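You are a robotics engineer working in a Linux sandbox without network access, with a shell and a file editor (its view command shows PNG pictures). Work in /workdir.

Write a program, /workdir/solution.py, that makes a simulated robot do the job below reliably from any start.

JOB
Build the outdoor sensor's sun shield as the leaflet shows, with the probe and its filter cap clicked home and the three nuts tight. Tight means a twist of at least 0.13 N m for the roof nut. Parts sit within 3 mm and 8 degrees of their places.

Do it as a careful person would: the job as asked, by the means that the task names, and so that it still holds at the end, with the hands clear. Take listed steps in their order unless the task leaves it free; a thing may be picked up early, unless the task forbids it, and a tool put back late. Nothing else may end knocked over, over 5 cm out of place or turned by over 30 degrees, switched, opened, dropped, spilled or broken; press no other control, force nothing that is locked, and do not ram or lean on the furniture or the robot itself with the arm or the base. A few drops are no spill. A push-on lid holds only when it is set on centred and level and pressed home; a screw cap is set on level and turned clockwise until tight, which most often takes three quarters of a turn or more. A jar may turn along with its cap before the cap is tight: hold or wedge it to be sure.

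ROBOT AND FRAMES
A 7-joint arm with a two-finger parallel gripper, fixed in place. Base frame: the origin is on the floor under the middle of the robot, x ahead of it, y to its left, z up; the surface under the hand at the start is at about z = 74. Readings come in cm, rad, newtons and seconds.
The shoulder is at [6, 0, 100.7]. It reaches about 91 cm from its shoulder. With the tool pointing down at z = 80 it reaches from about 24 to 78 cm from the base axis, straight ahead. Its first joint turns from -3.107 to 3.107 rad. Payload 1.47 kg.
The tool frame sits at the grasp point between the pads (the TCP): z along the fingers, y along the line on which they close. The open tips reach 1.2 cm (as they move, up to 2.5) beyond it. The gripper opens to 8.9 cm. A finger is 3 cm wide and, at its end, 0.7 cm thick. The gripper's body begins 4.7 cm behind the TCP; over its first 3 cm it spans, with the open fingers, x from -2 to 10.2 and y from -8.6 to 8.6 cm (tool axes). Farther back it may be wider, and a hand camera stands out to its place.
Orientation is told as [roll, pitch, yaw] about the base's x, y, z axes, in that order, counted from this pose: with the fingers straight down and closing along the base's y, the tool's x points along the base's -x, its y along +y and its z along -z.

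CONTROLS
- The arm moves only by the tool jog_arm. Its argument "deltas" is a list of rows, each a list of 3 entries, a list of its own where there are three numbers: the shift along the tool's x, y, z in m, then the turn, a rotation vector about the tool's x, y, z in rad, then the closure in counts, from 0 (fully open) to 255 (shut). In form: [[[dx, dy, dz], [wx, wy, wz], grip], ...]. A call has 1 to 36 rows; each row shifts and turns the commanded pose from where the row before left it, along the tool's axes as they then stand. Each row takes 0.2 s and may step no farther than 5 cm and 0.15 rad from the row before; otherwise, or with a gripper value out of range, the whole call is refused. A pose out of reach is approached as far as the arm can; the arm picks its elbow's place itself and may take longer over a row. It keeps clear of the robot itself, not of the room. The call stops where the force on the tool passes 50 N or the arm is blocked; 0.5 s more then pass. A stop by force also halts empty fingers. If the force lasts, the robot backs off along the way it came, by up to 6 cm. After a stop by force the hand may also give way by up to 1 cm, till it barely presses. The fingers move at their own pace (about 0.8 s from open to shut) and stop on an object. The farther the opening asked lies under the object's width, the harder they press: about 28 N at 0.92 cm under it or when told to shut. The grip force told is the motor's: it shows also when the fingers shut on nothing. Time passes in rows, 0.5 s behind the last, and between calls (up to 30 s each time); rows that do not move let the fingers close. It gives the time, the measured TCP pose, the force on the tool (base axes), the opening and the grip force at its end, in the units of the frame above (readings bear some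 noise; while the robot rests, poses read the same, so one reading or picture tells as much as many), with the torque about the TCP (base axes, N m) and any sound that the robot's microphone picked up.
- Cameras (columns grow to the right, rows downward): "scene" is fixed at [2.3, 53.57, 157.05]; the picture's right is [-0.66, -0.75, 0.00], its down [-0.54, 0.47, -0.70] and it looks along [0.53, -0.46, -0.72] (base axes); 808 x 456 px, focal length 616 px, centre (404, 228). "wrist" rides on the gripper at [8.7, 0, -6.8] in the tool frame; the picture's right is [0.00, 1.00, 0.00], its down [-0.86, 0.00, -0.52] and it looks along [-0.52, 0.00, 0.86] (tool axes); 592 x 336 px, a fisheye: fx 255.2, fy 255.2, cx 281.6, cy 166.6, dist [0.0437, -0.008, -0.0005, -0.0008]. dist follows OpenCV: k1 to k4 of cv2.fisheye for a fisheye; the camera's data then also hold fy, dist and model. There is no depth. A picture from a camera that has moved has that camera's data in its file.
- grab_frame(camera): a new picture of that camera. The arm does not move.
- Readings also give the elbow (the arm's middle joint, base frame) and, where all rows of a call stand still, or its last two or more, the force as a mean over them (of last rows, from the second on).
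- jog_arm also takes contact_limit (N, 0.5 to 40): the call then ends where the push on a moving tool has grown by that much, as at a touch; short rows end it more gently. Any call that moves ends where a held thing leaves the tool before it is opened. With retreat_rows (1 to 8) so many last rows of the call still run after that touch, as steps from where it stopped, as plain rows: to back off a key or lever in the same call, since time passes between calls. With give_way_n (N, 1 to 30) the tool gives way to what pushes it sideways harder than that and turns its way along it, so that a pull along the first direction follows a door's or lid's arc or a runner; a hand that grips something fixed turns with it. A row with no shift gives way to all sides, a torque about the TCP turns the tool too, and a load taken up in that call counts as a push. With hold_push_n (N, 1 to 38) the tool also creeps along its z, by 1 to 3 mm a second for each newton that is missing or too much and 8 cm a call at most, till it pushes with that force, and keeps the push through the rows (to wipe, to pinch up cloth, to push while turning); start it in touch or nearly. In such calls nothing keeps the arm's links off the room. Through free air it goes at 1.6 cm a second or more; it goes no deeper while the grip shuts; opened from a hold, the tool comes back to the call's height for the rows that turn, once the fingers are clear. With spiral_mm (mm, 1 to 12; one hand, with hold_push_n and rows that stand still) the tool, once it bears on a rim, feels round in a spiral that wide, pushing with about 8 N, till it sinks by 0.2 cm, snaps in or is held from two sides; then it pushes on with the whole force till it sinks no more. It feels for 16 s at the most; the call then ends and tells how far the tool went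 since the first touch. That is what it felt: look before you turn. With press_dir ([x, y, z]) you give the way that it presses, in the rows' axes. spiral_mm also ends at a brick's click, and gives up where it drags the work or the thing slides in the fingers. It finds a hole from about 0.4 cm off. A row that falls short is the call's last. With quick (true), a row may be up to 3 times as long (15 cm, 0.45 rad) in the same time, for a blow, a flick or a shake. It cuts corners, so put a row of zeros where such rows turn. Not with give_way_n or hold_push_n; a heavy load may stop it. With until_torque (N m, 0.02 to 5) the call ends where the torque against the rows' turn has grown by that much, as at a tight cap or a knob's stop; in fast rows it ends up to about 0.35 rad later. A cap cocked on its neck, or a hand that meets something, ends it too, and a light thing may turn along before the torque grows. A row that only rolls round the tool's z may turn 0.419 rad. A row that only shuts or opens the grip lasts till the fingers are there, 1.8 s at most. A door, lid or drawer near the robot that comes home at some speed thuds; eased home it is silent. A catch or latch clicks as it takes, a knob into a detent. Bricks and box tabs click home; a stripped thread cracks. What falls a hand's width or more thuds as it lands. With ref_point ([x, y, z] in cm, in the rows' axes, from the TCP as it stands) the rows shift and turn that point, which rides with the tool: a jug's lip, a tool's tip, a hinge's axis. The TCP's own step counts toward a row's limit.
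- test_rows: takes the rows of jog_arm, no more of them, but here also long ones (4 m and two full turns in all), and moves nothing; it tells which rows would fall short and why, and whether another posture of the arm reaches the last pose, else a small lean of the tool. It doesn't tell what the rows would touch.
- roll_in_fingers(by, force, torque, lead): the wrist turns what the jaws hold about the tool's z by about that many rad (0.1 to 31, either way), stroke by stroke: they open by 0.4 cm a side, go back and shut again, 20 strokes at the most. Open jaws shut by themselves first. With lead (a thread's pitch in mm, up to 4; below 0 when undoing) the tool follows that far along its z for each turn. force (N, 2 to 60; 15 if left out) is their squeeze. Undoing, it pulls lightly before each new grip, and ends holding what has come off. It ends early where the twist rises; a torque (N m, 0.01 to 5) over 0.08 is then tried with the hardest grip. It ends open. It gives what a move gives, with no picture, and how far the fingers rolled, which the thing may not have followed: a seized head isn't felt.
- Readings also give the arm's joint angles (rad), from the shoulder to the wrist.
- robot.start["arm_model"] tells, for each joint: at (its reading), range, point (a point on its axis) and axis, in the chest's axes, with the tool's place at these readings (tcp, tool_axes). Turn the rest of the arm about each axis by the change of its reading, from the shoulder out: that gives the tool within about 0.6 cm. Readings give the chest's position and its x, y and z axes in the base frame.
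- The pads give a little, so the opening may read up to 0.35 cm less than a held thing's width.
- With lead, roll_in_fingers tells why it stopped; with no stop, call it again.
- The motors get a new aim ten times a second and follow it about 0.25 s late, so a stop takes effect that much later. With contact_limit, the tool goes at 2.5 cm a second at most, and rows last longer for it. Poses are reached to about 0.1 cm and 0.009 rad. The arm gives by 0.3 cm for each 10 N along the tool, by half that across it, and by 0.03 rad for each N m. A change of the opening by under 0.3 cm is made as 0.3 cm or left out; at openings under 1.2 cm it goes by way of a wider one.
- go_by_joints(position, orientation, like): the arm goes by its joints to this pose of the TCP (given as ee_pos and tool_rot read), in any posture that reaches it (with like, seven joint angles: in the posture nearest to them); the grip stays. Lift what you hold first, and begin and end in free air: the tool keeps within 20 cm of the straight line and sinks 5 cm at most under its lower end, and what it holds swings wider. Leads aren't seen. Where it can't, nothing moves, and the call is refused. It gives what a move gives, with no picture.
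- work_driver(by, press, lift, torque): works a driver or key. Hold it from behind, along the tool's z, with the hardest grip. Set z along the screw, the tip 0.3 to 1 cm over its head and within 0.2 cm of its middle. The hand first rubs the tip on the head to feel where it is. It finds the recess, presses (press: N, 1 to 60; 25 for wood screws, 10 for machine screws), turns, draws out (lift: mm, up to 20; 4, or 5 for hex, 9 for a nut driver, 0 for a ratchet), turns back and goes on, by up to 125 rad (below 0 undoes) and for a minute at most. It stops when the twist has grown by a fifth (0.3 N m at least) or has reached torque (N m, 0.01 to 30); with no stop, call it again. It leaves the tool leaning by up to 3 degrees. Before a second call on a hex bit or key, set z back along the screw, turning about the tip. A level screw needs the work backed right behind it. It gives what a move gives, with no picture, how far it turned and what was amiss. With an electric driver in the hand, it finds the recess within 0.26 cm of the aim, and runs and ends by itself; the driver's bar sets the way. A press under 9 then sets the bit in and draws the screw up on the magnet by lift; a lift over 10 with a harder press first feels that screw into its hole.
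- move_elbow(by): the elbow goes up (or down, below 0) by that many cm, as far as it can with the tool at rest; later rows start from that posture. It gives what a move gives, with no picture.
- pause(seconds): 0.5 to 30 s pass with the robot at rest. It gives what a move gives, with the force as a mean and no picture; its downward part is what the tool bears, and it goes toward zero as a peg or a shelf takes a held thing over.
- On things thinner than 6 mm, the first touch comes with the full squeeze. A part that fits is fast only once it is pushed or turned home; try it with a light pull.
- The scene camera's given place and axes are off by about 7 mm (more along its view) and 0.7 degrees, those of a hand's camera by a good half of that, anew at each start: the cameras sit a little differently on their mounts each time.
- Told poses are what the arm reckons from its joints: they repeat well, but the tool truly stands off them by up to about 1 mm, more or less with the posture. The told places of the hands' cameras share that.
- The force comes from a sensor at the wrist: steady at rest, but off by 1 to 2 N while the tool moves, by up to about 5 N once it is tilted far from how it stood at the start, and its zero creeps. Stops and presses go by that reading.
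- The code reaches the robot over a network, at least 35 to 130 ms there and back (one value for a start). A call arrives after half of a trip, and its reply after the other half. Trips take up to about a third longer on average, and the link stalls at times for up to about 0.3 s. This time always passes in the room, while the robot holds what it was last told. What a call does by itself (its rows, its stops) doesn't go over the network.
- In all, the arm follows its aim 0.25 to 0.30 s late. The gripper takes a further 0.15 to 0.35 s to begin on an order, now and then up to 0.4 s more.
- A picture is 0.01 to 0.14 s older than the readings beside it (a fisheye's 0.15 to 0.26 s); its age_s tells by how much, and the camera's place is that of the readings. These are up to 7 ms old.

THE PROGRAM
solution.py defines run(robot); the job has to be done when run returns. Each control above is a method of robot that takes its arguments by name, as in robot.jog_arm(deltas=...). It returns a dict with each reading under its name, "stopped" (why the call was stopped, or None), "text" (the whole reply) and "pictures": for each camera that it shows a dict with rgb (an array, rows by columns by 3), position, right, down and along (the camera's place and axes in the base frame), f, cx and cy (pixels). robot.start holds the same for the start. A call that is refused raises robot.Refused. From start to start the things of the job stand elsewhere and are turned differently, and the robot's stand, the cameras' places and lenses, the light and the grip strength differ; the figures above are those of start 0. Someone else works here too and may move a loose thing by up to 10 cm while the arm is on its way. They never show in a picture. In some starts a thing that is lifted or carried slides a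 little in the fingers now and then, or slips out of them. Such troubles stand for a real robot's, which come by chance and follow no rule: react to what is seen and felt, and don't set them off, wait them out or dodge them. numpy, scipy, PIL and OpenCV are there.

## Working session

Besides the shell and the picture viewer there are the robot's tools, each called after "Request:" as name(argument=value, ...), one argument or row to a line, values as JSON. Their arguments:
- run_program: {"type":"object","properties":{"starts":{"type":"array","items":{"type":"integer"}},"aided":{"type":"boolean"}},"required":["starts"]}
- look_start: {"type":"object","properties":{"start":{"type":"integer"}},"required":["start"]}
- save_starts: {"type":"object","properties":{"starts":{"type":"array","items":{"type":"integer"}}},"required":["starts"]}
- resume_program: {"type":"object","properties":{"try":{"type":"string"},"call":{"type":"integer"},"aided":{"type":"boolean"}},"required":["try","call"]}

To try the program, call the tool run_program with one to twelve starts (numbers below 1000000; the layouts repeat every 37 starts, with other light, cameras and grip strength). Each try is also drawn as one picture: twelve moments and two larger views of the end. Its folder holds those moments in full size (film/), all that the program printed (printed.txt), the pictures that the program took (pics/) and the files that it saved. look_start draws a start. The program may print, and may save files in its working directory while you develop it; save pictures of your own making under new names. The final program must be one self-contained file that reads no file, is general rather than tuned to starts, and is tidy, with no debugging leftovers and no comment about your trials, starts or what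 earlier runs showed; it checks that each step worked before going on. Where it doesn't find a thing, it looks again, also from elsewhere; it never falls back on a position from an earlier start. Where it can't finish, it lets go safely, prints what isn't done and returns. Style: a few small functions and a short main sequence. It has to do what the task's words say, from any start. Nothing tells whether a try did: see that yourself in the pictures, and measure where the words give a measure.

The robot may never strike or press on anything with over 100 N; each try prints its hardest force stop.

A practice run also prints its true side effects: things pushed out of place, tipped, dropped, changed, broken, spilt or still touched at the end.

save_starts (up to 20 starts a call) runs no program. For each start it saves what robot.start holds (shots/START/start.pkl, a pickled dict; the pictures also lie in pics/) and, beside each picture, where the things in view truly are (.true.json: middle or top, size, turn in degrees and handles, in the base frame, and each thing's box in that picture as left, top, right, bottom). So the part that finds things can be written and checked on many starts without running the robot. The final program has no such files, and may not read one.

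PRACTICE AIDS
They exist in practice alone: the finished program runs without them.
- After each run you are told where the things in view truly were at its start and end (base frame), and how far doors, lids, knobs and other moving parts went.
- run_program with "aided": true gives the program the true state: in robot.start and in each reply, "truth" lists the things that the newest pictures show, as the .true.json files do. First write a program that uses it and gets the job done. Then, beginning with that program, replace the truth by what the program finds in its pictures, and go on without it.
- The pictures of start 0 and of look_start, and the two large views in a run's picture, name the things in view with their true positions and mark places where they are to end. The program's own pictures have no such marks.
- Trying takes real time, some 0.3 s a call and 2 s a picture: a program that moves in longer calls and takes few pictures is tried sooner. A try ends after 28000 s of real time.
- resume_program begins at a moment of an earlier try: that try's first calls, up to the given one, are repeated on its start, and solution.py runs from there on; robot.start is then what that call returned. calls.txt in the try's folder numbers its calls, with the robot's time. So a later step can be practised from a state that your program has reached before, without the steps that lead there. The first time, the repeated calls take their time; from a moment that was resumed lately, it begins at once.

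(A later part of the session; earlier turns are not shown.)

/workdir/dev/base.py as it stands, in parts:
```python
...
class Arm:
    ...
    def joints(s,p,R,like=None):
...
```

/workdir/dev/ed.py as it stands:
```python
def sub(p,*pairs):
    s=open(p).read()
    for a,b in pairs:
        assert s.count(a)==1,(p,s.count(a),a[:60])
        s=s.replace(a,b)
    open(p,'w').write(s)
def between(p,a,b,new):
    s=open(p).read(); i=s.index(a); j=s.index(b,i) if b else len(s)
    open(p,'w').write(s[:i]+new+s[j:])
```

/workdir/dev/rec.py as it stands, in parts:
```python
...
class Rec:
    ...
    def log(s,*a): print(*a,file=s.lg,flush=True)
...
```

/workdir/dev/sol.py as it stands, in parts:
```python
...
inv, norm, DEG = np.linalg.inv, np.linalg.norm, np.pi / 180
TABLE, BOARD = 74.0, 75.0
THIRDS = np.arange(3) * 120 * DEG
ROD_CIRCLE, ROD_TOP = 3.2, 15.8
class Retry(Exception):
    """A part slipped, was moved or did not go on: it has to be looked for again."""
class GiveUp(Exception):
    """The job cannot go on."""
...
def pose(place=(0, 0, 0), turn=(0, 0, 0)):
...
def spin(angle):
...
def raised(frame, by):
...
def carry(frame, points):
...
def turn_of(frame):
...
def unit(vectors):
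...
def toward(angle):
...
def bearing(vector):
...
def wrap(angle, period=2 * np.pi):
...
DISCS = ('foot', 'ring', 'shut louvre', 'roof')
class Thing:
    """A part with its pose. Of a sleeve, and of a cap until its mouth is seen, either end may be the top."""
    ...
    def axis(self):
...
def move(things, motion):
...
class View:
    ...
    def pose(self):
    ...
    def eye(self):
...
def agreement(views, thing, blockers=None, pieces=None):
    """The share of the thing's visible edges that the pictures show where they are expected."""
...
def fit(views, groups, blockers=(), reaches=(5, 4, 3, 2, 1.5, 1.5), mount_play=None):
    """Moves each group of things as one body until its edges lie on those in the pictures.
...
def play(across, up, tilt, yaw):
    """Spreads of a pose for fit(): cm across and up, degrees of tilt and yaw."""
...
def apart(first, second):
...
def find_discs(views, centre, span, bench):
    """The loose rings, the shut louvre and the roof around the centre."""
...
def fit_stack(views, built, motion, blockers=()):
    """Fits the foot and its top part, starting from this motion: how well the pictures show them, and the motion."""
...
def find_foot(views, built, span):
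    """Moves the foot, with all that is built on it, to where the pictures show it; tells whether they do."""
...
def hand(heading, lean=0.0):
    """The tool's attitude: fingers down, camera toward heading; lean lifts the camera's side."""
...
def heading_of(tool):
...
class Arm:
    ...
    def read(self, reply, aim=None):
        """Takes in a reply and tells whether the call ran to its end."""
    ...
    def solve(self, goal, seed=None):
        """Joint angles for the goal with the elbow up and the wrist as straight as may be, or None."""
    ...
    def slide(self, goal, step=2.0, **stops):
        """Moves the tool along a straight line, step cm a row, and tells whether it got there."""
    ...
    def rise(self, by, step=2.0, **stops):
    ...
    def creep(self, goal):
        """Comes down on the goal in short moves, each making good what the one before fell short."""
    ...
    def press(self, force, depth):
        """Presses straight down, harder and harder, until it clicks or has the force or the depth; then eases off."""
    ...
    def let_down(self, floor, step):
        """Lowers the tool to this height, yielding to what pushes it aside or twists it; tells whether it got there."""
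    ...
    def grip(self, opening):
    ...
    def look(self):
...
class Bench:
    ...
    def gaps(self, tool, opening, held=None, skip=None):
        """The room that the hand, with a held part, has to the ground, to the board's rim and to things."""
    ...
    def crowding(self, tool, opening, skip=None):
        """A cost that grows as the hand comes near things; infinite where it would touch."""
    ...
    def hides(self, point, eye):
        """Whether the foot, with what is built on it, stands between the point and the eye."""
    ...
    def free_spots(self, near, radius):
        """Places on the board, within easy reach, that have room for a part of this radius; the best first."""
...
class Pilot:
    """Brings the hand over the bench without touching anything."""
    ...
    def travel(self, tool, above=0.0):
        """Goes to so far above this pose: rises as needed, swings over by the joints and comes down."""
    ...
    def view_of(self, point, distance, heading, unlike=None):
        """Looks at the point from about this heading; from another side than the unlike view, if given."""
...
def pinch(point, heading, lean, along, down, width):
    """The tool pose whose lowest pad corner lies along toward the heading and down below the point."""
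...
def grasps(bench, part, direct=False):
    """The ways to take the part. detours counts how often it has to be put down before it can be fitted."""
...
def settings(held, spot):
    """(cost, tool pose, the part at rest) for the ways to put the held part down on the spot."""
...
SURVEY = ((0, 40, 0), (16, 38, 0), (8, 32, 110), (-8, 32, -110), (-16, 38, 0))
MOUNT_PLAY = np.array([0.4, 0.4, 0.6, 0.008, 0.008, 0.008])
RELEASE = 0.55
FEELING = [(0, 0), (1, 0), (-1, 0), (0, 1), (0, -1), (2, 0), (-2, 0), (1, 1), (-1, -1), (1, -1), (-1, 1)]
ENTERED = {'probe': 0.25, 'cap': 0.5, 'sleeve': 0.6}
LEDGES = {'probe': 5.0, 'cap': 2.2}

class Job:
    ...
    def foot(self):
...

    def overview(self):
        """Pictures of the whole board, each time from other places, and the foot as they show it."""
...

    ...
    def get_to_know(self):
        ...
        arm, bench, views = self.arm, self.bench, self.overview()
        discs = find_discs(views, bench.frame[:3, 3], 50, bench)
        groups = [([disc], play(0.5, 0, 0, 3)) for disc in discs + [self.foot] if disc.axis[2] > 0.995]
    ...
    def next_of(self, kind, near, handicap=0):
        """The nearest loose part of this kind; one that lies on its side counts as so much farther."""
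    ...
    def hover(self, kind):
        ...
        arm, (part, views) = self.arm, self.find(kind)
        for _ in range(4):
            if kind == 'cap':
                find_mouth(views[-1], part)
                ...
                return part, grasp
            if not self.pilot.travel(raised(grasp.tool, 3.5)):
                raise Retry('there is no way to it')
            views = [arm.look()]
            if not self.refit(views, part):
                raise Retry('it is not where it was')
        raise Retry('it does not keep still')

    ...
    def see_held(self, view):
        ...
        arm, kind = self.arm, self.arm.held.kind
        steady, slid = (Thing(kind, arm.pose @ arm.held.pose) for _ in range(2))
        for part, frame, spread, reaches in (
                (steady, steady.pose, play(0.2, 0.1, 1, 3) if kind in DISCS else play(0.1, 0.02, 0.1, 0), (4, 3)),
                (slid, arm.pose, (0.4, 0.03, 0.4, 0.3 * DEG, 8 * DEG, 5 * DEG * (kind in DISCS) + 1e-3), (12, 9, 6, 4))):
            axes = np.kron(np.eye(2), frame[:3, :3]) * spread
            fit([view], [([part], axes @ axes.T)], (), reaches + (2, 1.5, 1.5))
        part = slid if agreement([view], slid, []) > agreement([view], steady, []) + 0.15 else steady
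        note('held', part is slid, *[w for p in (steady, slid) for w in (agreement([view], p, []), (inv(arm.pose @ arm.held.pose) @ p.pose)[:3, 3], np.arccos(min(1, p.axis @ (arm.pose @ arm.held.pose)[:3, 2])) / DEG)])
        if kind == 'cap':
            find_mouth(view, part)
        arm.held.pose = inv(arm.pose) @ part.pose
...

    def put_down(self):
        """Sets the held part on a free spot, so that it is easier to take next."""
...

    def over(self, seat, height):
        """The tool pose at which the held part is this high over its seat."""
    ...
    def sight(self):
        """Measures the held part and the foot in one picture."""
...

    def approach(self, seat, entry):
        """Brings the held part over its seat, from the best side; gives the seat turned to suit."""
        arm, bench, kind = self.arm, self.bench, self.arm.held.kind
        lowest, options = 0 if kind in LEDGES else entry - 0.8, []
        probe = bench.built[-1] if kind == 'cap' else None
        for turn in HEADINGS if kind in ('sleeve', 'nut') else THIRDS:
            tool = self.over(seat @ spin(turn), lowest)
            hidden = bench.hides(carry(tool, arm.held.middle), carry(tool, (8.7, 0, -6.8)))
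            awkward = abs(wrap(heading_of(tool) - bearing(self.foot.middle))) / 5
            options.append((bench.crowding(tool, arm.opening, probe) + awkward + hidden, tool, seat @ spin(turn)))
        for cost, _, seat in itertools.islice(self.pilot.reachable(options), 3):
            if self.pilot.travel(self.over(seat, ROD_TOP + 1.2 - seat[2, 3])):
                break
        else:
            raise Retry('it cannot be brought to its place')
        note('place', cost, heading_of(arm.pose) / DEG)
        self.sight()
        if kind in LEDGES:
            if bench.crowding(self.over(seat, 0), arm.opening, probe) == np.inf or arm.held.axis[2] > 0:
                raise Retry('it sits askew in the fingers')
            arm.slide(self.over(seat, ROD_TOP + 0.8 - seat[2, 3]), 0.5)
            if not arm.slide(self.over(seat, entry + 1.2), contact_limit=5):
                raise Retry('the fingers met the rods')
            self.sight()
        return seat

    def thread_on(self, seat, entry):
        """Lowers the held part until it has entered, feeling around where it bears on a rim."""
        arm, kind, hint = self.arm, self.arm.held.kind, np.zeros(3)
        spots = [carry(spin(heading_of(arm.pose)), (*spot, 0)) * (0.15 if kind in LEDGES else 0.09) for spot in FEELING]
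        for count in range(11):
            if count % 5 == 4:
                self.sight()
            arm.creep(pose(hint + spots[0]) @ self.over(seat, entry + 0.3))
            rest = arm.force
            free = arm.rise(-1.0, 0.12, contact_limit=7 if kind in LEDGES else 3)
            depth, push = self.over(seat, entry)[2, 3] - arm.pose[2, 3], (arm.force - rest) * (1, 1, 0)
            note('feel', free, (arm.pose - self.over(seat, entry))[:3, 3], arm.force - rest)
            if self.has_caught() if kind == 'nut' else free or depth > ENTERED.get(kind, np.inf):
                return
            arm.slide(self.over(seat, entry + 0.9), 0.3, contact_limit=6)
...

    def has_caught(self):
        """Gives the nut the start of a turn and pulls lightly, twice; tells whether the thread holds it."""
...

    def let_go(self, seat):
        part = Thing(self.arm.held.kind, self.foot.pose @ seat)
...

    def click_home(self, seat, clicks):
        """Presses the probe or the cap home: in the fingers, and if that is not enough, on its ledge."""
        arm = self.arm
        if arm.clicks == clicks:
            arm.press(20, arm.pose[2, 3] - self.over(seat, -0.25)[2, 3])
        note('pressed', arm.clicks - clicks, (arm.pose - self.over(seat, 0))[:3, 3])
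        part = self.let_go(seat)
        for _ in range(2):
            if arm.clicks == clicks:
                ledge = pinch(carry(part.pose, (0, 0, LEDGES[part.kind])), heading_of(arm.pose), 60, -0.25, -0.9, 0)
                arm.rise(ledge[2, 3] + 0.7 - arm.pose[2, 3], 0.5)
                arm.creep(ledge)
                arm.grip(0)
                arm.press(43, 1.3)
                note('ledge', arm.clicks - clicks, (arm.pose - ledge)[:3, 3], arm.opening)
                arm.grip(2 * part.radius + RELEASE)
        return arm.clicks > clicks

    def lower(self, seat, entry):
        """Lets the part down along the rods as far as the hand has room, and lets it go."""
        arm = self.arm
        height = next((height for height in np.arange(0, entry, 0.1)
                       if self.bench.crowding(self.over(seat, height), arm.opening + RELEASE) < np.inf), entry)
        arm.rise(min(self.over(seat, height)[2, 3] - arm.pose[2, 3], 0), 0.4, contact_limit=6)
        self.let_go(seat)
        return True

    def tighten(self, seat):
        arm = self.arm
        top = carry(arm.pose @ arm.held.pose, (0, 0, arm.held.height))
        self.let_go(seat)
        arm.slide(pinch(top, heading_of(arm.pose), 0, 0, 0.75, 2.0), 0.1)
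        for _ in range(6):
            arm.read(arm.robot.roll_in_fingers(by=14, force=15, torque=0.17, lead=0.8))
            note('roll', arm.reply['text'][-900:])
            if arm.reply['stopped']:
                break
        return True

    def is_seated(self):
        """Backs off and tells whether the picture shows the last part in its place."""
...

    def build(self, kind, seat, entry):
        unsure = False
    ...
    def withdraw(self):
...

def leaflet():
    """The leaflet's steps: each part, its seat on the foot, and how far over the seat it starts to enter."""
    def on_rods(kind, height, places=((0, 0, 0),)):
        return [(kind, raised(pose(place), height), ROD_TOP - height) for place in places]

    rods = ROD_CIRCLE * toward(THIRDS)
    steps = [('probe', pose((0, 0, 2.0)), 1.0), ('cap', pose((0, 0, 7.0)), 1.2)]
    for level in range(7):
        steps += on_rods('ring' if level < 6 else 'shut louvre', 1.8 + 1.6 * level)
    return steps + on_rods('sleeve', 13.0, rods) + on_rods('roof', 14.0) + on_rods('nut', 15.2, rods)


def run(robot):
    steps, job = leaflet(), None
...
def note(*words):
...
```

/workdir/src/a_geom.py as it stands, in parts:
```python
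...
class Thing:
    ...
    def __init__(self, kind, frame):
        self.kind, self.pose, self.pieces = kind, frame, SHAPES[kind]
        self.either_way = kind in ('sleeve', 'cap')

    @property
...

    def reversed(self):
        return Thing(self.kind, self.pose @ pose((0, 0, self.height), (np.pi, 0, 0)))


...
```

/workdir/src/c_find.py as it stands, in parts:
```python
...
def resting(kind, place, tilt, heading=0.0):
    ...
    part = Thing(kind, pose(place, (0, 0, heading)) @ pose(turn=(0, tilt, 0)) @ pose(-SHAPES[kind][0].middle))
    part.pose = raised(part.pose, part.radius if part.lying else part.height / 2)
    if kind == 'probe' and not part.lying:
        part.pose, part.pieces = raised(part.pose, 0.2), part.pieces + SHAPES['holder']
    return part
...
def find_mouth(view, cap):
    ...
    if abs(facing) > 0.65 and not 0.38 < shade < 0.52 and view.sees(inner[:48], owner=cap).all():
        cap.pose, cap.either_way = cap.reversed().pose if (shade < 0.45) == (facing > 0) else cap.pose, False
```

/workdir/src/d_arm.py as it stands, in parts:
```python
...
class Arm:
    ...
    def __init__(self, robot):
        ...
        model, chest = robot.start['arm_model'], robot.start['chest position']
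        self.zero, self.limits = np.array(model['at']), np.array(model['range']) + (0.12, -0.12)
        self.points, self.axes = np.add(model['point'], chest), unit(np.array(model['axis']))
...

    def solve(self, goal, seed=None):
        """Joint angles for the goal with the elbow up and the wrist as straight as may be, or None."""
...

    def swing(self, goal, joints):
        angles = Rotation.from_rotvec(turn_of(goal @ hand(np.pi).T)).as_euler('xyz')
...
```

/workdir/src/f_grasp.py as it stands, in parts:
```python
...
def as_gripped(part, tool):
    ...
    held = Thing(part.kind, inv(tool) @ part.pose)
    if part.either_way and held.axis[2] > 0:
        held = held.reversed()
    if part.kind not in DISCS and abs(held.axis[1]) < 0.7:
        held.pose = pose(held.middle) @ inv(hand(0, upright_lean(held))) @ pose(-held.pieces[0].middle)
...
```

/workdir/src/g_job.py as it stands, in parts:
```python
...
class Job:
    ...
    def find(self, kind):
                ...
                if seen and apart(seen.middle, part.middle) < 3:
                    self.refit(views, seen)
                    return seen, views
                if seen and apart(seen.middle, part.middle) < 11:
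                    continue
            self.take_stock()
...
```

```bash
cd /workdir; python3 - <<'E'
import sys; sys.path.insert(0,'dev')
from ed import *
p='src/g_job.py'
between(p,"FEELING =","LEDGES =","""SEARCHES = ((0.14, 0), (0.24, 45), (0.33, 0))
ENTERED = {'probe': 0.27, 'cap': 0.55}
""")
between(p,"    def overview(self):","        discs = find_discs(views",'''    def survey(self):
        """Pictures of the whole board, each time from other places."""
        frame, shift = self.bench.frame, (0, -8, 5)[self.rounds % 3]
        self.rounds += 1
        return [self.pilot.view_of(carry(frame, (shift, y, 0)), far, bearing(frame[:3, 0]) + (turn + 4 * shift) * DEG)
                for y, far, turn in SURVEY]

    def look_at_foot(self, unlike=None):
        point = carry(self.foot.pose, (0, 0, 10))
        return self.pilot.view_of(point, 20, bearing(point), unlike)

    def take_stock(self):
        """Looks over the whole board again, and at the foot from near by."""
        bench, close = self.bench, None
        for _ in range(3):
            views = self.survey()
            find_foot(views, bench.built, 14)
            close = self.look_at_foot(close)
            if find_foot([close], bench.built, 3):
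                note('stock', self.foot.middle, bearing(self.foot.pose[:3, 0]) / DEG)
                return bench.take_stock(views, bench.frame[:3, 3], 55)
        raise GiveUp('the foot is not to be seen')

    def get_to_know(self):
        """Finds the foot and the parts, and corrects the camera's mount on them."""
        arm, bench, built = self.arm, self.bench, [Thing('foot', self.bench.frame.copy())]
        for _ in range(3):
            views = self.survey()
            if find_foot(views, built, 30):
                break
        else:
            raise GiveUp('the foot is not to be seen')
        bench.built = built
''')
sub(p,("        for _ in range(4):\n            if kind == 'cap':","        for _ in range(7):\n            if kind == 'cap':"),
("""            if not self.pilot.travel(raised(grasp.tool, 3.5)):
                raise Retry('there is no way to it')
""","""            if not self.pilot.travel(grasp.tool, 3.5):
                self.bench.failed.append(grasp.tool)
                continue
"""),
("raise Retry('it does not keep still')","raise Retry('the hand does not get over it')"))
between(p,"        steady, slid = (Thing","        part = slid if",'''        steady, slid = (Thing(kind, arm.pose @ arm.held.pose) for _ in range(2))
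        if kind in DISCS:
            snug, loose = play(0.2, 0.1, 1, 3), play(0.3, 0.4, 5, 5)
        else:
            from_above = unit(view.eye - slid.middle)[2] > 0.9
            snug, loose = play(0.1, 0.02, 0.1, 0), play(0.4, 0.02, 0.1, 0) if from_above else play(0.04, 0.4, 0.1, 0)
        axes = np.kron(np.eye(2), steady.pose[:3, :3]) * snug
        fit([view], [([steady], axes @ axes.T)], (), (4, 3, 2, 1.5, 1.5))
        fit([view], [([slid], loose)], (), (12, 9, 6, 4, 2, 1.5, 1.5))
''')
between(p,"    def put_down(self):","    def over(self",'''    def places_for(self, held, opening):
        """(tool pose, the part at rest) for the best few ways to put the held part down and take it again."""
        bench, reachable = self.bench, self.pilot.reachable
        spots = itertools.islice(bench.free_spots(self.origin, held.radius), 6)
        options = [(cost + rank / 8 + bench.crowding(tool, opening), tool, part)
                   for rank, spot in enumerate(spots) for cost, tool, part in settings(held, spot)]
        for direct, count in ((True, 4), (False, 14)):
            ways = ((cost + then.cost, tool, part) for cost, tool, part in reachable(options, 6)
                    for then in itertools.islice(reachable(grasps(bench, part, direct)), 1))
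            for _, tool, part in sorted(itertools.islice(ways, count), key=lambda way: way[0])[:3]:
                yield tool, part

    def put_down(self):
        """Sets the held part on a free spot, so that it is easier to take next."""
        arm, opening = self.arm, self.arm.opening + 1.2
        for tool, part in self.places_for(arm.held, opening):
            if self.pilot.travel(tool, 2):
                note('put', part.middle, part.axis, heading_of(tool) / DEG, np.arcsin(tool[2, 0]) / DEG)
                if arm.slide(raised(tool, 0.4), 0.5, contact_limit=4):
                    arm.rise(-0.45, 0.12, contact_limit=3)
                arm.grip(opening)
                arm.rise(3)
                return self.bench.loose.append(part)
        raise GiveUp(f'there is no place to put the {arm.held.kind} down')

    def see_foot(self, view, blockers=()):
        """Measures where the foot stands, and tells whether the picture shows it there."""
        built, before = self.bench.built, self.foot.pose
        level = pose((*before[:2, 3], BOARD), (0, 0, bearing(before[:3, 0]))) @ inv(before)
        share, motion = fit_stack([view], built, level, blockers)
        note('foot', share, (motion @ before)[:3, 3], (motion @ before - before)[:3, 3], turn_of(motion) / DEG)
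        if share > 0.25:
            move(built, motion)
        return share > 0.25

''')
between(p,"    def approach(self","    def has_caught",'''    def approach(self, seat, entry):
        """Brings the held part over its seat, from the best side; gives the seat turned to suit."""
        arm, bench, kind = self.arm, self.bench, self.arm.held.kind
        lowest, clear, options = 0 if kind in LEDGES else entry - 0.8, ROD_TOP + 1.2 - seat[2, 3], []
        probe = bench.built[-1] if kind == 'cap' else None
        for turn in HEADINGS if kind in ('sleeve', 'nut') else THIRDS:
            tool = self.over(seat @ spin(turn), lowest)
            hidden = bench.hides(carry(tool, arm.held.middle), carry(tool, (8.7, 0, -6.8)))
            awkward = abs(wrap(heading_of(tool) - bearing(self.foot.middle))) / 5
            options.append((bench.crowding(tool, arm.opening, probe) + awkward + hidden, tool, seat @ spin(turn)))
        for cost, tool, seat in itertools.islice(self.pilot.reachable(options, clear - lowest + 5), 3):
            if kind in DISCS:
                tool = min((tool @ pose((-3, side, 0)) for side in (-9, 9)), key=lambda aside: apart(aside[:3, 3], 0))
            if self.pilot.travel(tool, clear - lowest):
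                break
        else:
            raise Retry('it cannot be brought to its place')
        note('place', cost, heading_of(arm.pose) / DEG)
        self.sight()
        arm.slide(self.over(seat, clear - 0.2), 1.5)
        if kind in LEDGES:
            if bench.crowding(self.over(seat, 0), arm.opening, probe) == np.inf or arm.held.axis[2] > 0:
                raise Retry('it sits askew in the fingers')
            if not arm.slide(self.over(seat, entry + 1.2), contact_limit=5):
                raise Retry('the fingers met the rods')
            self.sight()
        return seat

    def thread_on(self, seat, entry):
        """Brings the held part to its seat and into it, trying ever wider around where it bears on a rim."""
        arm = self.arm
        for spread, turn in SEARCHES:
            seat = self.approach(seat, entry)
            around = spread * toward(heading_of(arm.pose) + (turn + np.array([0, 180, 90, 270])) * DEG)
            for spot in (np.zeros(3), *around):
                arm.creep(pose(spot) @ self.over(seat, entry + 0.3))
                entered = self.enters(seat, entry)
                note('feel', entered, (arm.pose - self.over(seat, entry))[:3, 3])
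                if entered:
                    return
                arm.rise(self.over(seat, entry + 0.8)[2, 3] - arm.pose[2, 3], 0.3, contact_limit=6)
        raise Retry('it does not go on')

    def enters(self, seat, entry):
        """Lowers the held part into its seat, or along the rods as far as the hand has room; tells whether it went."""
        arm, kind, rim = self.arm, self.arm.held.kind, self.over(seat, entry)[2, 3]
        if kind == 'nut':
            arm.rise(-1.0, 0.12, contact_limit=3)
            return self.has_caught()
        if kind in LEDGES:
            if not arm.rise(-1.0, 0.12, contact_limit=7):
                arm.press(10, 0.5)
            return rim - arm.pose[2, 3] > ENTERED[kind]
        tools = (self.over(seat, height) for height in np.arange(0.1, entry - 0.8, 0.1))
        floor = next((tool[2, 3] for tool in tools
                      if min(self.bench.gaps(raised(tool, -0.25), arm.opening + RELEASE)) > 0.02), rim - 0.8)
        if arm.let_down(rim - 0.7, 0.12):
            arm.let_down(floor, 0.4)
        return rim - arm.pose[2, 3] > min(2.0, rim - floor - 0.3)

''')
between(p,"    def let_go(self","    def build(self",'''    def click_home(self, seat, clicks):
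        """Presses the probe or the cap home: in the fingers, and if that is not enough, on its ledge."""
        arm, part = self.arm, Thing(self.arm.held.kind, self.foot.pose @ seat)
        if arm.clicks == clicks:
            arm.press(20, np.clip(arm.pose[2, 3] - (part.pose @ inv(arm.held.pose))[2, 3] + 0.25, 0.3, 1.2))
        note('pressed', arm.clicks - clicks, (arm.pose @ arm.held.pose - part.pose)[:3, 3])
        arm.grip(2 * part.radius + RELEASE)
        for _ in range(2):
            if arm.clicks == clicks:
                ledge = pinch(carry(part.pose, (0, 0, LEDGES[part.kind])), heading_of(arm.pose), 60, -0.25, -0.9, 0)
                arm.rise(ledge[2, 3] + 0.7 - arm.pose[2, 3], 0.5)
                arm.creep(ledge)
                arm.grip(0)
                arm.press(45, 1.3)
                note('ledge', arm.clicks - clicks, (arm.pose - ledge)[:3, 3], arm.opening)
                arm.grip(2 * part.radius + RELEASE)
        return arm.clicks > clicks

    def tighten(self):
        """Runs the caught nut down its rod and tells whether the twist rose to the torque."""
        arm = self.arm
        top = carry(arm.pose @ arm.held.pose, (0, 0, arm.held.height))
        arm.grip(arm.opening + RELEASE)
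        arm.slide(pinch(top, heading_of(arm.pose), 0, 0, 0.75, 2.0), 0.1)
        for _ in range(6):
            arm.read(arm.robot.roll_in_fingers(by=14, force=15, torque=TORQUE, lead=0.8))
            if 'torque asked for' in str(arm.reply['stopped']):
                return True
        return False

    def is_seated(self):
        """Backs off and tells whether a picture, if need be a second one, shows the last part in its place."""
        *below, part = built = self.bench.built
        self.arm.rise(6, 1.0, contact_limit=8)
        view = None
        for _ in range(2):
            view = self.look_at_foot(view) if view else self.arm.look()
            if self.see_foot(view) or find_foot([view], built, 3):
                seen = Thing(part.kind, part.pose)
                fit([view], [([seen], play(0.03, 0.5, 1, 1))], below)
                note('placed', seen.kind, agreement([view], seen, below), (inv(part.pose) @ seen.pose)[:3, 3])
                if agreement([view], seen, below) > 0.3 and norm(seen.middle - part.middle) < 0.4:
                    return True
        return False

    def fit_part(self, kind, seat, entry):
        """Fits the held part. One that only rests in its place may also have slipped into it."""
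        arm, clicks, rests = self.arm, self.arm.clicks, kind not in ('probe', 'cap', 'nut')
        try:
            self.thread_on(seat, entry)
        except Retry:
            if arm.held or not rests or apart(arm.pose[:3, 3], self.foot.middle) > 6:
                raise
        if rests:
            arm.grip(arm.opening + RELEASE)
        fast = not rests and (self.tighten() if kind == 'nut' else self.click_home(seat, clicks))
        self.bench.built.append(Thing(kind, self.foot.pose @ seat))
        if not self.is_seated() and not fast:
            self.bench.built.pop()
            raise Retry('it is not in its place')
        if not rests and not fast:
            raise GiveUp(f'the {kind} does not go home')

''')
sub(p,("RELEASE = 0.55\n","RELEASE, TORQUE = 0.55, 0.17\n"))
between(p,"def leaflet():","def run(robot):",'''def leaflet():
    """The leaflet's steps: each part, its seat on the foot, and how far over the seat it starts to enter."""
    def on_rods(kind, height):
        return [(kind, pose((x, y, height)), ROD_TOP - height) for x, y, _ in ROD_CIRCLE * toward(THIRDS)]

    steps = [('probe', pose((0, 0, 2.0)), 1.0), ('cap', pose((0, 0, 7.0)), 1.2)]
    for kind, height in zip(['ring'] * 6 + ['shut louvre'], 1.8 + 1.6 * np.arange(7)):
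        steps.append((kind, pose((0, 0, height)), ROD_TOP - height))
    return steps + on_rods('sleeve', 13.0) + [('roof', pose((0, 0, 14.0)), 1.0)] + on_rods('nut', 15.2)


''')
E
python3 -c "import sys;sys.path.insert(0,'dev');import h; print(len(h.leaflet()))"; python3 -m pyflakes dev/sol.py 2>&1 | head
```

```text
16
python3.13: No module named pyflakes
```

```bash
cd /workdir; python3 - <<'E'
import sys; sys.path.insert(0,'dev')
from ed import *
sub('src/g_job.py',("arm.press(20, np.clip(arm.pose[2, 3] - (part.pose @ inv(arm.held.pose))[2, 3] + 0.25, 0.3, 1.2))","arm.press(20, max(arm.pose[2, 3] - self.over(seat, -0.25)[2, 3], 0.3))"))
E
cat > dev/dry.py <<'E'
"""dry run of the control flow on a kinematic stand-in (no pictures)"""
from h import *
import sol
from t8 import world
class Fake:
    class Refused(Exception): pass
    def __init__(s,arm): s.arm=arm; s.T=arm.pose.copy(); s.j=arm.joints.copy(); s.w=8.89; s.n=0; s.width=None
    def out(s,**k):
        s.n+=1; j=s.arm.solve(s.T,s.j)
        if j is None: print('   UNREACHABLE',s.T[:3,3],[f.name for f in __import__('traceback').extract_stack()[-6:-2]])
        else: s.j=j
        return {'joint angles':s.j,'width':s.w,'ft_force':[0,0,0],'moment':[0,0,0],'ee_pos':s.T[:3,3].copy(),'tool_rot':Rotation.from_matrix((s.T@hand(np.pi).T)[:3,:3]).as_euler('xyz'),'stopped':None,**k}
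    def jog_arm(s,deltas,**k):
        for d,w,g in deltas:
            assert norm(d)<=.0501 and norm(w)<=.15; s.T=s.T@pose(np.array(d)*100,w)
            s.w=8.89*(1-g/255)
            if g==255: s.w=s.width or 0
        return s.out(heard='snap' if sys._getframe(3).f_code.co_name=='press' and sys._getframe(4).f_code.co_name=='click_home' else None)
    def go_by_joints(s,position,orientation,like):
        s.T=pose(position,Rotation.from_euler('xyz',orientation).as_rotvec())@hand(np.pi); s.j=np.array(like); return s.out()
    def roll_in_fingers(s,**k): return {**s.out(),'stopped':'rose to the torque asked for'}
for i in map(int,sys.argv[1:]):
    arm,b=world(i); job=Job.__new__(Job); job.arm,job.bench,job.pilot,job.rounds=arm,b,Pilot(arm,b),0; F=arm.robot=Fake(arm); t0=time.process_time(); log=[]
    arm.look=lambda:None
    job.refit=lambda *a:True; job.see_held=lambda v:None; job.see_foot=lambda *a:True; job.has_caught=lambda:True
    def fm(v,c): c.either_way=False
    sol.find_mouth=fm; sol.note=lambda *w: log.append(w[0]+str(np.round(w[3:],0)) if w[0]=='put' else '') 
    def find(kind):
        p=job.next_of(kind,arm.pose[:3,3],100)
        job.pilot.view_of(p.middle,22 if kind in DISCS else 19,bearing(p.middle)); return p,[None]
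    job.find=find; hv=job.hover
    def hover(k):
        p,g=hv(k); F.width=g.width; return p,g
    job.hover=hover
    def seated(): arm.rise(6); job.look_at_foot(); return True
    job.is_seated=seated; job.take_stock=lambda:(job.survey(),job.look_at_foot())
    for st in leaflet():
        if not job.next_of(st[0],arm.pose[:3,3]): log.append('(no %s)'%st[0]); b.built.append(Thing(st[0],job.foot.pose@st[1])); continue
        try: job.build(*st)
        except GiveUp as e: log.append('GIVEUP %s'%e); break
    job.withdraw()
    print(i,F.n,'%.0fs'%(time.process_time()-t0),*[l for l in log if l],flush=True)
E
(timeout 550 python3 dev/dry.py $(seq 0 2 36) > v/dry0.txt 2>&1 &  timeout 550 python3 dev/dry.py $(seq 1 2 35) > v/dry1.txt 2>&1; wait); cat v/dry0.txt v/dry1.txt | cut -c1-200
```

```text
0 385 38s put[30.  0.] put[30. 25.] (no nut)
2 371 40s put[210.  15.] (no nut)
nut: it cannot be brought to its place; looking again
4 348 90s put[0. 0.] put[210.  15.] GIVEUP there is no place to put the nut down
6 388 41s put[30.  0.] put[ 0. 15.] (no nut)
8 367 34s put[210.  15.] (no nut)
10 391 39s put[180.   0.] put[210.  15.] (no nut)
12 408 42s put[270.  15.] put[60. 25.] put[270.  15.] (no nut)
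14 388 41s put[210.  15.] put[180.  15.] (no nut)
16 386 36s put[-30.  25.] put[240.  15.] (no nut)
18 389 37s put[150.   0.] put[210.  15.] (no nut)
20 179 9s put[0. 0.] put[30.  0.] put[30.  0.] put[30.  0.] put[30.  0.] put[30.  0.] put[30.  0.] put[30.  0.] GIVEUP the cap could not be fitted put[30.  0.]
22 390 27s put[30. 15.] put[ 0. 15.] (no nut)
24 386 28s put[270.  15.] put[210.  15.] (no nut)
1 356 40s (no nut)
3 352 32s (no nut)
5 386 41s put[30.  0.] put[ 0. 35.] (no nut)
7 436 47s put[30.  0.] put[120.   0.] put[120.  15.] put[240.  35.] put[60. 15.] (no nut)
   UNREACHABLE [45.58  -7.2   96.885] ['travel', 'rise', 'slide', '<genexpr>']
9 391 40s put[270.  15.] put[210.  15.] (no nut)
11 388 43s put[120.   0.] put[120.  15.] (no nut)
   UNREACHABLE [44.993 -8.682 81.058] ['pick', 'rise', 'slide', '<genexpr>']
sleeve: it cannot be brought to its place; looking again
13 300 33s put[-30.  15.] put[210.  35.] GIVEUP there is no place to put the sleeve down
15 179 13s put[30.  0.] put[30.  0.] put[30.  0.] put[30.  0.] put[30.  0.] put[30.  0.] put[30.  0.] put[30.  0.] GIVEUP the cap could not be fitted put[30.  0.]
17 403 39s put[150.   0.] put[60. 45.] put[240.   0.] (no nut)
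19 180 12s put[90.  0.] put[270.   0.] put[270.   0.] put[270.   0.] put[270.   0.] put[270.   0.] put[270.   0.] put[270.   0.] GIVEUP the cap could not be fitted put[270.   0.]
21 368 39s put[-30.  25.] (no nut)
23 370 39s put[210.  15.] (no nut)
25 387 41s put[60. 25.] put[270.  15.] (no nut)
27 442 40s put[-60.  25.] put[240.  35.] put[90. 15.] put[180. -25.] put[240.  60.] (no nut)
```

```bash
cd /workdir; python3 - <<'E'
import sys; sys.path.insert(0,'dev')
from ed import *
sub('dev/dry.py',("    sol.find_mouth=fm; sol.note=lambda *w: log.append(w[0]+str(np.round(w[3:],0)) if w[0]=='put' else '') ",
"    sol.find_mouth=fm; sol.note=(lambda *w: print('  ',*[np.round(x,2) if isinstance(x,(float,np.ndarray)) else x for x in w])) if os.environ.get('V') else lambda *w: log.append(w[0]+str(np.round(w[3:],0)) if w[0]=='put' else '') "),
("for st in leaflet():","for st in leaflet()[:int(os.environ.get('U',99))]:"))
E
V=1 U=2 python3 dev/dry.py 15 19 2>&1 | head -40
```

```text
   grasp 0.48 0 False 15.0
   grasp 0.48 0 False 15.0
   place 1.85 -0.0
   feel True [-0.  -0.  -0.7]
   pressed 2 [-0.   -0.    0.08]
   grasp 6.72 2 False 188.0
   grasp 6.72 2 False 188.0
   put [ 61.   -22.    75.77] [-0.87 -0.5   0.  ] 30.0 0.0
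   grasp 6.61 2 False 30.0
   grasp 6.61 2 False 30.0
   put [ 61.   -22.    75.77] [-0.87 -0.5   0.  ] 30.0 0.0
   grasp 6.61 2 False 30.0
   grasp 6.61 2 False 30.0
   put [ 61.   -22.    75.77] [-0.87 -0.5   0.  ] 30.0 0.0
   grasp 6.61 2 False 30.0
   grasp 6.61 2 False 30.0
   put [ 61.   -22.    75.77] [-0.87 -0.5   0.  ] 30.0 0.0
   grasp 6.61 2 False 30.0
   grasp 6.61 2 False 30.0
   put [ 61.   -22.    75.77] [-0.87 -0.5   0.  ] 30.0 0.0
   grasp 6.61 2 False 30.0
   grasp 6.61 2 False 30.0
   put [ 61.   -22.    75.77] [-0.87 -0.5   0.  ] 30.0 0.0
   grasp 6.61 2 False 30.0
   grasp 6.61 2 False 30.0
   put [ 61.   -22.    75.77] [-0.87 -0.5   0.  ] 30.0 0.0
   grasp 6.61 2 False 30.0
   grasp 6.61 2 False 30.0
   put [ 61.   -22.    75.77] [-0.87 -0.5   0.  ] 30.0 0.0
   grasp 6.61 2 False 30.0
   grasp 6.61 2 False 30.0
   put [ 61.   -22.    75.77] [-0.87 -0.5   0.  ] 30.0 0.0
15 179 10s GIVEUP the cap could not be fitted
   grasp 0.53 0 False 30.0
   grasp 0.53 0 False 30.0
   place 1.87 -0.0
   feel True [ 0.  -0.  -0.7]
   pressed 2 [ 0.   -0.    0.08]
   grasp 6.81 2 False -26.0
   put [66.   -1.   75.77] [-0. -1.  0.] 90.0 0.0
```

```bash
cd /workdir; python3 - <<'E'
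import sys; sys.path.insert(0,'dev')
from ed import *
sub('src/a_geom.py',("        self.either_way = kind in ('sleeve', 'cap')\n","        self.either_way = kind == 'sleeve'\n"),
("""    def reversed(self):
        return Thing(self.kind, self.pose @ pose((0, 0, self.height), (np.pi, 0, 0)))
""","""    def point_along(self, direction):
        \"\"\"Takes the end that points in this direction for the top.\"\"\"
        self.either_way = self.kind == 'sleeve'
        if self.axis @ direction < 0:
            self.pose = self.pose @ pose((0, 0, self.height), (np.pi, 0, 0))
"""))
sub('src/c_find.py',("    part.pose = raised(part.pose, part.radius if part.lying else part.height / 2)\n","    part.pose = raised(part.pose, part.radius if part.lying else part.height / 2)\n    part.either_way = kind in ('sleeve', 'cap')\n"),
("        cap.pose, cap.either_way = cap.reversed().pose if (shade < 0.45) == (facing > 0) else cap.pose, False\n","        cap.point_along((view.eye - cap.middle) * (-1 if shade < 0.45 else 1))\n"))
sub('src/f_grasp.py',("""    if part.either_way and held.axis[2] > 0:
        held = held.reversed()
""","""    if part.either_way:
        held.point_along((0, 0, -1))
"""))
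sub('src/g_job.py',("""                    self.refit(views, seen)
""","""                    self.refit(views, seen)
                    if kind == 'cap' and not part.either_way and abs(seen.axis @ part.axis) > 0.7:
                        seen.point_along(part.axis)
"""))
E
grep -n "reversed" src/*.py; python3 dev/dry.py 15 19 20 2>&1 | head; V=1 python3 dev/dry.py 4 2>&1 | tail -12;  V=1 python3 dev/dry.py 13 2>&1 | tail -12; tail -5 v/dry0.txt v/dry1.txt | cut -c1-100 | head -0
```

```text
nut: it cannot be brought to its place; looking again
   UNREACHABLE [45.58  -6.6   91.885] ['travel', 'rise', 'slide', '<genexpr>']
15 443 49s put[180.   0.] put[-60.  15.] put[210.  15.] put[ 90. -12.] put[90. 60.] (no nut)
19 407 31s put[240.   0.] put[240.  35.] put[90. 15.] (no nut)
20 367 25s put[210.   0.] (no nut)
   grasp 0.87 0 True 120.0
   grasp 0.87 0 True 120.0
   place 1.66 0.0
   feel True [ 0.   0.  -2.4]
   grasp 0.38 0 False -77.0
   grasp 0.38 0 False -77.0
   place 0.8 -60.0
   feel True [ 0.  -0.  -0.9]
   grasp 1.06 0 False 180.0
   grasp 1.06 0 False 180.0
nut: it cannot be brought to its place; looking again
4 348 70s GIVEUP there is no place to put the nut down
   grasp 0.83 0 True 90.0
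   place 1.66 0.0
   feel True [-0.   0.  -2.6]
   grasp 1.37 0 True 60.0
   grasp 1.37 0 True 60.0
   place 1.04 -15.0
   feel True [ 0.  -0.  -2.7]
   grasp 1.0 0 True 175.0
   grasp 1.0 0 True 175.0
   UNREACHABLE [44.993 -8.682 81.058] ['pick', 'rise', 'slide', '<genexpr>']
sleeve: it cannot be brought to its place; looking again
13 301 29s GIVEUP there is no place to put the sleeve downtail: option used in invalid context -- 5
```

```bash
cd /workdir; cat > /tmp/x.py <<'E'
import sys; sys.path.insert(0,'/workdir/dev')
from h import *
from t8 import world
for i,kind in((4,'nut'),(13,'sleeve'),(15,'nut')):
    arm,b=world(i); P=Pilot(arm,b)
    b.loose=[t for t in b.loose if t.kind in('nut','sleeve')]
    for t in b.loose:
        if t.kind==kind:
            g=next(P.reachable(grasps(b,t))); j=arm.solve(g.tool); print(i,t.middle,t.lying,round(heading_of(g.tool)/DEG),round(np.arcsin(g.tool[2,0])/DEG),j)
            for h in(3,6,10,15,21,27):
                j=arm.solve(raised(g.tool,h),j)
                if j is None: print('   fails at',h); break
print(arm.limits)
E
python3 /tmp/x.py
```

```text
4 [46.2   -5.6   75.095] False 270 0 [-0.132  0.152 -0.006  2.485  0.002  0.504  1.431]
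4 [ 55.5   -20.     76.095] False 270 0 [-0.378  0.458 -0.006  1.978  0.004  0.706  1.184]
13 [45.2 -8.7 74.6] True 175 -30 [ 0.217  0.183 -0.32   2.512  2.445  0.087  0.714]
13 [55.5  0.  75.9] False 0 0 [-0.     0.372 -0.     2.143 -0.     0.626 -0.   ]
13 [46.3 -2.6 74.9] False 270 0 [-0.059  0.155 -0.006  2.492  0.002  0.494  1.505]
15 [ 44.6  -13.8   74.99] True 269 -30 [-0.64   0.374  0.064  2.193  0.522  0.94   0.621]
15 [46.1   -6.6   75.095] False 270 0 [-0.158  0.154 -0.006  2.482  0.002  0.505  1.406]
[[-2.934  2.934]
 [-1.905  1.939]
 [-2.934  2.934]
 [ 0.068  3.039]
 [-2.934  2.934]
 [-1.538  2.987]
 [-2.934  2.934]]
```

```bash
cd /workdir; python3 - <<'E'
import sys; sys.path.insert(0,'dev')
from ed import *
sub('src/d_arm.py',("np.array(model['range']) + (0.12, -0.12)","np.array(model['range'])"))
between('src/d_arm.py',"    def solve(self","    def swing(",'''    def descend(self, goal, joints, limits, ease):
        """Joint angles for the goal, sought from these on within the limits, or None; ease pulls them toward zero."""
        for count in range(45):
            tool, points, axes = self.chain(joints)
            error = np.r_[(goal - tool)[:3, 3] / 30, turn_of(goal @ inv(tool))]
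            slopes = np.vstack([np.cross(axes, tool[:3, 3] - points).T / 30, axes.T])
            undo = slopes.T @ inv(slopes @ slopes.T + 1e-3 * np.eye(6))
            step = undo @ error - (np.eye(7) - undo @ slopes) @ (joints * ease) * (count < 30)
            joints = np.clip(joints + step / max(1, np.abs(step).max() / 0.5), *limits.T)
            if np.abs(step).max() < 1e-3:
                break
        return joints if norm(error) < 3e-3 else None

    def solve(self, goal, seed=None):
        """Joint angles for the goal, or None: near the seed, else with the elbow up and the wrist little twisted."""
        if norm(goal[:3, 3] - 24.7 * goal[:3, 2] - self.points[1]) > 73:
            return None
        if seed is not None:
            return self.descend(goal, seed, self.limits + (0.05, -0.05), 0)
        swing, found = bearing(goal[:3, 3] - 20 * goal[:3, 2] - self.points[0]), []
        limits, twist = self.limits + (0.15, -0.15), np.array([0, 0, 0.3, 0, 0.1, 0, 0])
        for wrist in ((0, 0.8), (0, -0.6), (1.5, 0.8), (-1.5, 0.8)):
            joints = self.descend(goal, np.array([swing, 0.2, 0, 1.9, *wrist, 0]), np.vstack([limits[:6], (-9, 9)]), twist)
            if joints is not None and abs(wrap(joints[6])) < limits[6, 1] - 0.12:
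                found.append(np.r_[joints[:6], wrap(joints[6])])
                if np.abs(found[-1]) @ twist < 0.2:
                    break
        return min(found, key=lambda joints: np.abs(joints) @ twist, default=None)

''')
E
(timeout 570 python3 dev/dry.py 4 13 15 9 $(seq 26 2 36) 0 2 > v/dry0.txt 2>&1 &  timeout 570 python3 dev/dry.py $(seq 27 2 35) 3 7 16 17 22 > v/dry1.txt 2>&1; wait); cat v/dry0.txt v/dry1.txt | cut -c1-200
```

```text
4 390 35s put[0. 0.] put[210.  15.] (no nut)
13 387 32s put[150.  15.] put[210.  35.] (no nut)
15 423 41s put[30. 15.] put[-60.  15.] put[210.  15.] put[90. 60.] (no nut)
9 393 36s put[270.  15.] put[210.  15.] (no nut)
26 369 32s put[ 0. 35.] (no nut)
28 388 44s put[ 0. 35.] put[270.  60.] (no nut)
30 388 32s put[150.   0.] put[ 0. 15.] (no nut)
32 387 32s put[90. 15.] put[210.  25.] (no nut)
34 387 38s put[30.  0.] put[240.  15.] (no nut)
36 388 34s put[270.   0.] put[ 0. 15.] (no nut)
0 385 31s put[30.  0.] put[30. 25.] (no nut)
2 371 31s put[210.  15.] (no nut)
27 442 46s put[-60.  25.] put[240.  35.] put[90. 15.] put[180. -25.] put[240.  60.] (no nut)
29 409 33s put[-30.   0.] put[-60.  25.] put[ 0. 15.] (no nut)
31 387 35s put[0. 0.] put[210.  15.] (no nut)
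33 394 48s put[240.  35.] put[150.  15.] (no nut)
35 388 33s put[270.   0.] put[210.  15.] (no nut)
3 352 25s (no nut)
7 420 38s put[90.  0.] put[120.  15.] put[240.  35.] put[60. 15.] (no nut)
16 387 29s put[-30.  25.] put[240.  15.] (no nut)
17 403 31s put[-30.   0.] put[60. 45.] put[240.   0.] (no nut)
22 390 33s put[30. 15.] put[ 0. 15.] (no nut)
```

```bash
cd /workdir; echo '{"minutes":20,"until":0}' > dev/cfg.json; python3 -c "import sys;sys.path.insert(0,'dev');import h"
```

```text
(no output)
```

Request:
run_program(
  starts=[0],
)

```text
start 0: the program ran to its end; ended at 53 s after 17 calls; force stops 0; side effects: none; picture: runs/018_start0/film.png
truly, at the start (base frame, cm): shield foot middle [57.0, 0.0, 82.9], turned -90.0 degrees; louvre ring middle [54.0, 20.0, 76.2], turned -76.0 degrees; louvre ring middle [54.0, 33.7, 76.2], turned -122.0 degrees; louvre ring middle [67.5, 20.0, 76.2], turned -49.0 degrees; louvre ring middle [54.0, -20.0, 76.2], turned -99.0 degrees; louvre ring middle [54.0, -33.7, 76.2], turned -63.0 degrees; louvre ring middle [67.5, 33.7, 76.2], turned -138.0 degrees; shut louvre middle [76.1, -35.3, 76.2], turned 9.0 degrees; roof sleeve middle [50.5, 10.0, 75.9], turned -90.0 degrees; roof sleeve middle [47.7, 5.6, 75.9], turned 23.0 degrees; roof sleeve middle [45.3, 10.0, 74.6], turned 89.0 degrees; shield roof middle [67.5, -20.0, 76.2], turned -107.0 degrees; sensor probe middle [67.0, -10.0, 78.3], turned -90.0 degrees; filter cap middle [71.2, -4.3, 75.8], turned -62.0 degrees; roof nut middle [50.5, -10.0, 76.1], turned -90.0 degrees; roof nut middle [55.5, -10.0, 76.1], turned -90.0 degrees
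truly, at the end (base frame, cm): shield foot middle [57.0, 0.0, 82.9], turned -90.0 degrees; louvre ring middle [54.0, 20.0, 76.2], turned -76.0 degrees; louvre ring middle [54.0, 33.7, 76.2], turned -122.0 degrees; louvre ring middle [67.5, 20.0, 76.2], turned -49.0 degrees; louvre ring middle [54.0, -20.0, 76.2], turned -99.0 degrees; louvre ring middle [54.0, -33.7, 76.2], turned -63.0 degrees; louvre ring middle [67.5, 33.7, 76.2], turned -138.0 degrees; shut louvre middle [76.1, -35.3, 76.2], turned 9.0 degrees; roof sleeve middle [50.5, 10.0, 75.9], turned -90.0 degrees; roof sleeve middle [47.7, 5.6, 75.9], turned 23.0 degrees; roof sleeve middle [45.3, 10.0, 74.6], turned 89.0 degrees; shield roof middle [67.5, -20.0, 76.2], turned -107.0 degrees; sensor probe middle [67.0, -10.0, 78.3], turned -90.0 degrees; filter cap middle [71.2, -4.3, 75.8], turned -62.0 degrees; roof nut middle [50.5, -10.0, 76.1], turned -90.0 degrees; roof nut middle [55.5, -10.0, 76.1], turned -90.0 degrees
done 53.3
```

Request:
run_program(
  starts=[1],
)

```text
start 1: the program ran to its end; ended at 53 s after 17 calls; force stops 0; side effects: none; picture: runs/019_start1/film.png
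truly, at the start (base frame, cm): shield foot middle [55.7, -4.1, 82.9], turned -90.0 degrees; louvre ring middle [52.6, 15.9, 76.2], turned -76.0 degrees; louvre ring middle [52.6, 29.6, 76.2], turned -122.0 degrees; louvre ring middle [66.1, 15.9, 76.2], turned -49.0 degrees; louvre ring middle [52.7, -24.1, 76.2], turned -99.0 degrees; louvre ring middle [52.7, -37.8, 76.2], turned -63.0 degrees; louvre ring middle [66.1, 29.6, 76.2], turned -138.0 degrees; shut louvre middle [66.2, -37.8, 76.2], turned -70.0 degrees; roof sleeve middle [49.1, 5.9, 75.9], turned -90.0 degrees; roof sleeve middle [54.1, 5.9, 75.9], turned -90.0 degrees; roof sleeve middle [59.1, 5.9, 75.9], turned -90.0 degrees; shield roof middle [66.2, -24.1, 76.2], turned -107.0 degrees; sensor probe middle [65.7, -14.1, 78.3], turned -90.0 degrees; filter cap middle [68.0, -2.8, 75.8], turned -5.0 degrees; roof nut middle [49.2, -14.1, 76.1], turned -90.0 degrees; roof nut middle [54.2, -14.1, 76.1], turned -90.0 degrees
truly, at the end (base frame, cm): shield foot middle [55.7, -4.1, 82.9], turned -90.0 degrees; louvre ring middle [52.6, 15.9, 76.2], turned -76.0 degrees; louvre ring middle [52.6, 29.6, 76.2], turned -122.0 degrees; louvre ring middle [66.1, 15.9, 76.2], turned -49.0 degrees; louvre ring middle [52.7, -24.1, 76.2], turned -99.0 degrees; louvre ring middle [52.7, -37.8, 76.2], turned -63.0 degrees; louvre ring middle [66.1, 29.6, 76.2], turned -138.0 degrees; shut louvre middle [66.2, -37.8, 76.2], turned -70.0 degrees; roof sleeve middle [49.1, 5.9, 75.9], turned -90.0 degrees; roof sleeve middle [54.1, 5.9, 75.9], turned -90.0 degrees; roof sleeve middle [59.1, 5.9, 75.9], turned -90.0 degrees; shield roof middle [66.2, -24.1, 76.2], turned -107.0 degrees; sensor probe middle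 [65.7, -14.1, 78.3], turned -90.0 degrees; filter cap middle [68.0, -2.8, 75.8], turned -5.0 degrees; roof nut middle [49.2, -14.1, 76.1], turned -90.0 degrees; roof nut middle [54.2, -14.1, 76.1], turned -90.0 degrees
done 52.9
```

```bash
cd /workdir; for r in 018_start0 019_start1; do head -1 runs/$r/log.txt | cut -c1-100; tail -2 runs/$r/log.txt | cut -c1-200; done
```

```text
#1 go_ travel<view_of<survey<get_to_know t5 025257 [68.49, -0.9, 105.5] F [0.1, -0.3, -0.2] w 8.89  
   > mount [ 0.02  0.14  0.45  0.02  1.44 -0.74] ['ring', 'roof', 'ring', 'ring', 'ring', 'ring', 'ring', 'shut louvre', 'cap', 'sleeve', 'sleeve', 'sleeve', 'nut', 'probe', 'nut', 'nut']
#17 jog withdraw<run t53 025521 [57.03, 0.11, 100.83] F [0.2, -0.3, -0.3] w 8.89  
#1 go_ travel<view_of<survey<get_to_know t5 025620 [68.03, -4.51, 105.52] F [0.0, 0.0, 0.0] w 8.89  
   > mount [ 0.24 -0.19  0.78  0.85  0.54 -0.2 ] ['ring', 'ring', 'ring', 'ring', 'roof', 'ring', 'ring', 'shut louvre', 'cap', 'sleeve', 'sleeve', 'sleeve', 'nut', 'nut', 'nut', 'probe']
#17 jog withdraw<run t53 025849 [55.55, -3.99, 100.78] F [-0.1, 0.1, -0.3] w 8.89  
```

```bash
cd /workdir; echo '{"minutes":85,"until":13}' > dev/cfg.json; python3 -c "import sys;sys.path.insert(0,'dev');import h"; cp dev/sol.py old/sol020.py
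```

```text
(no output)
```

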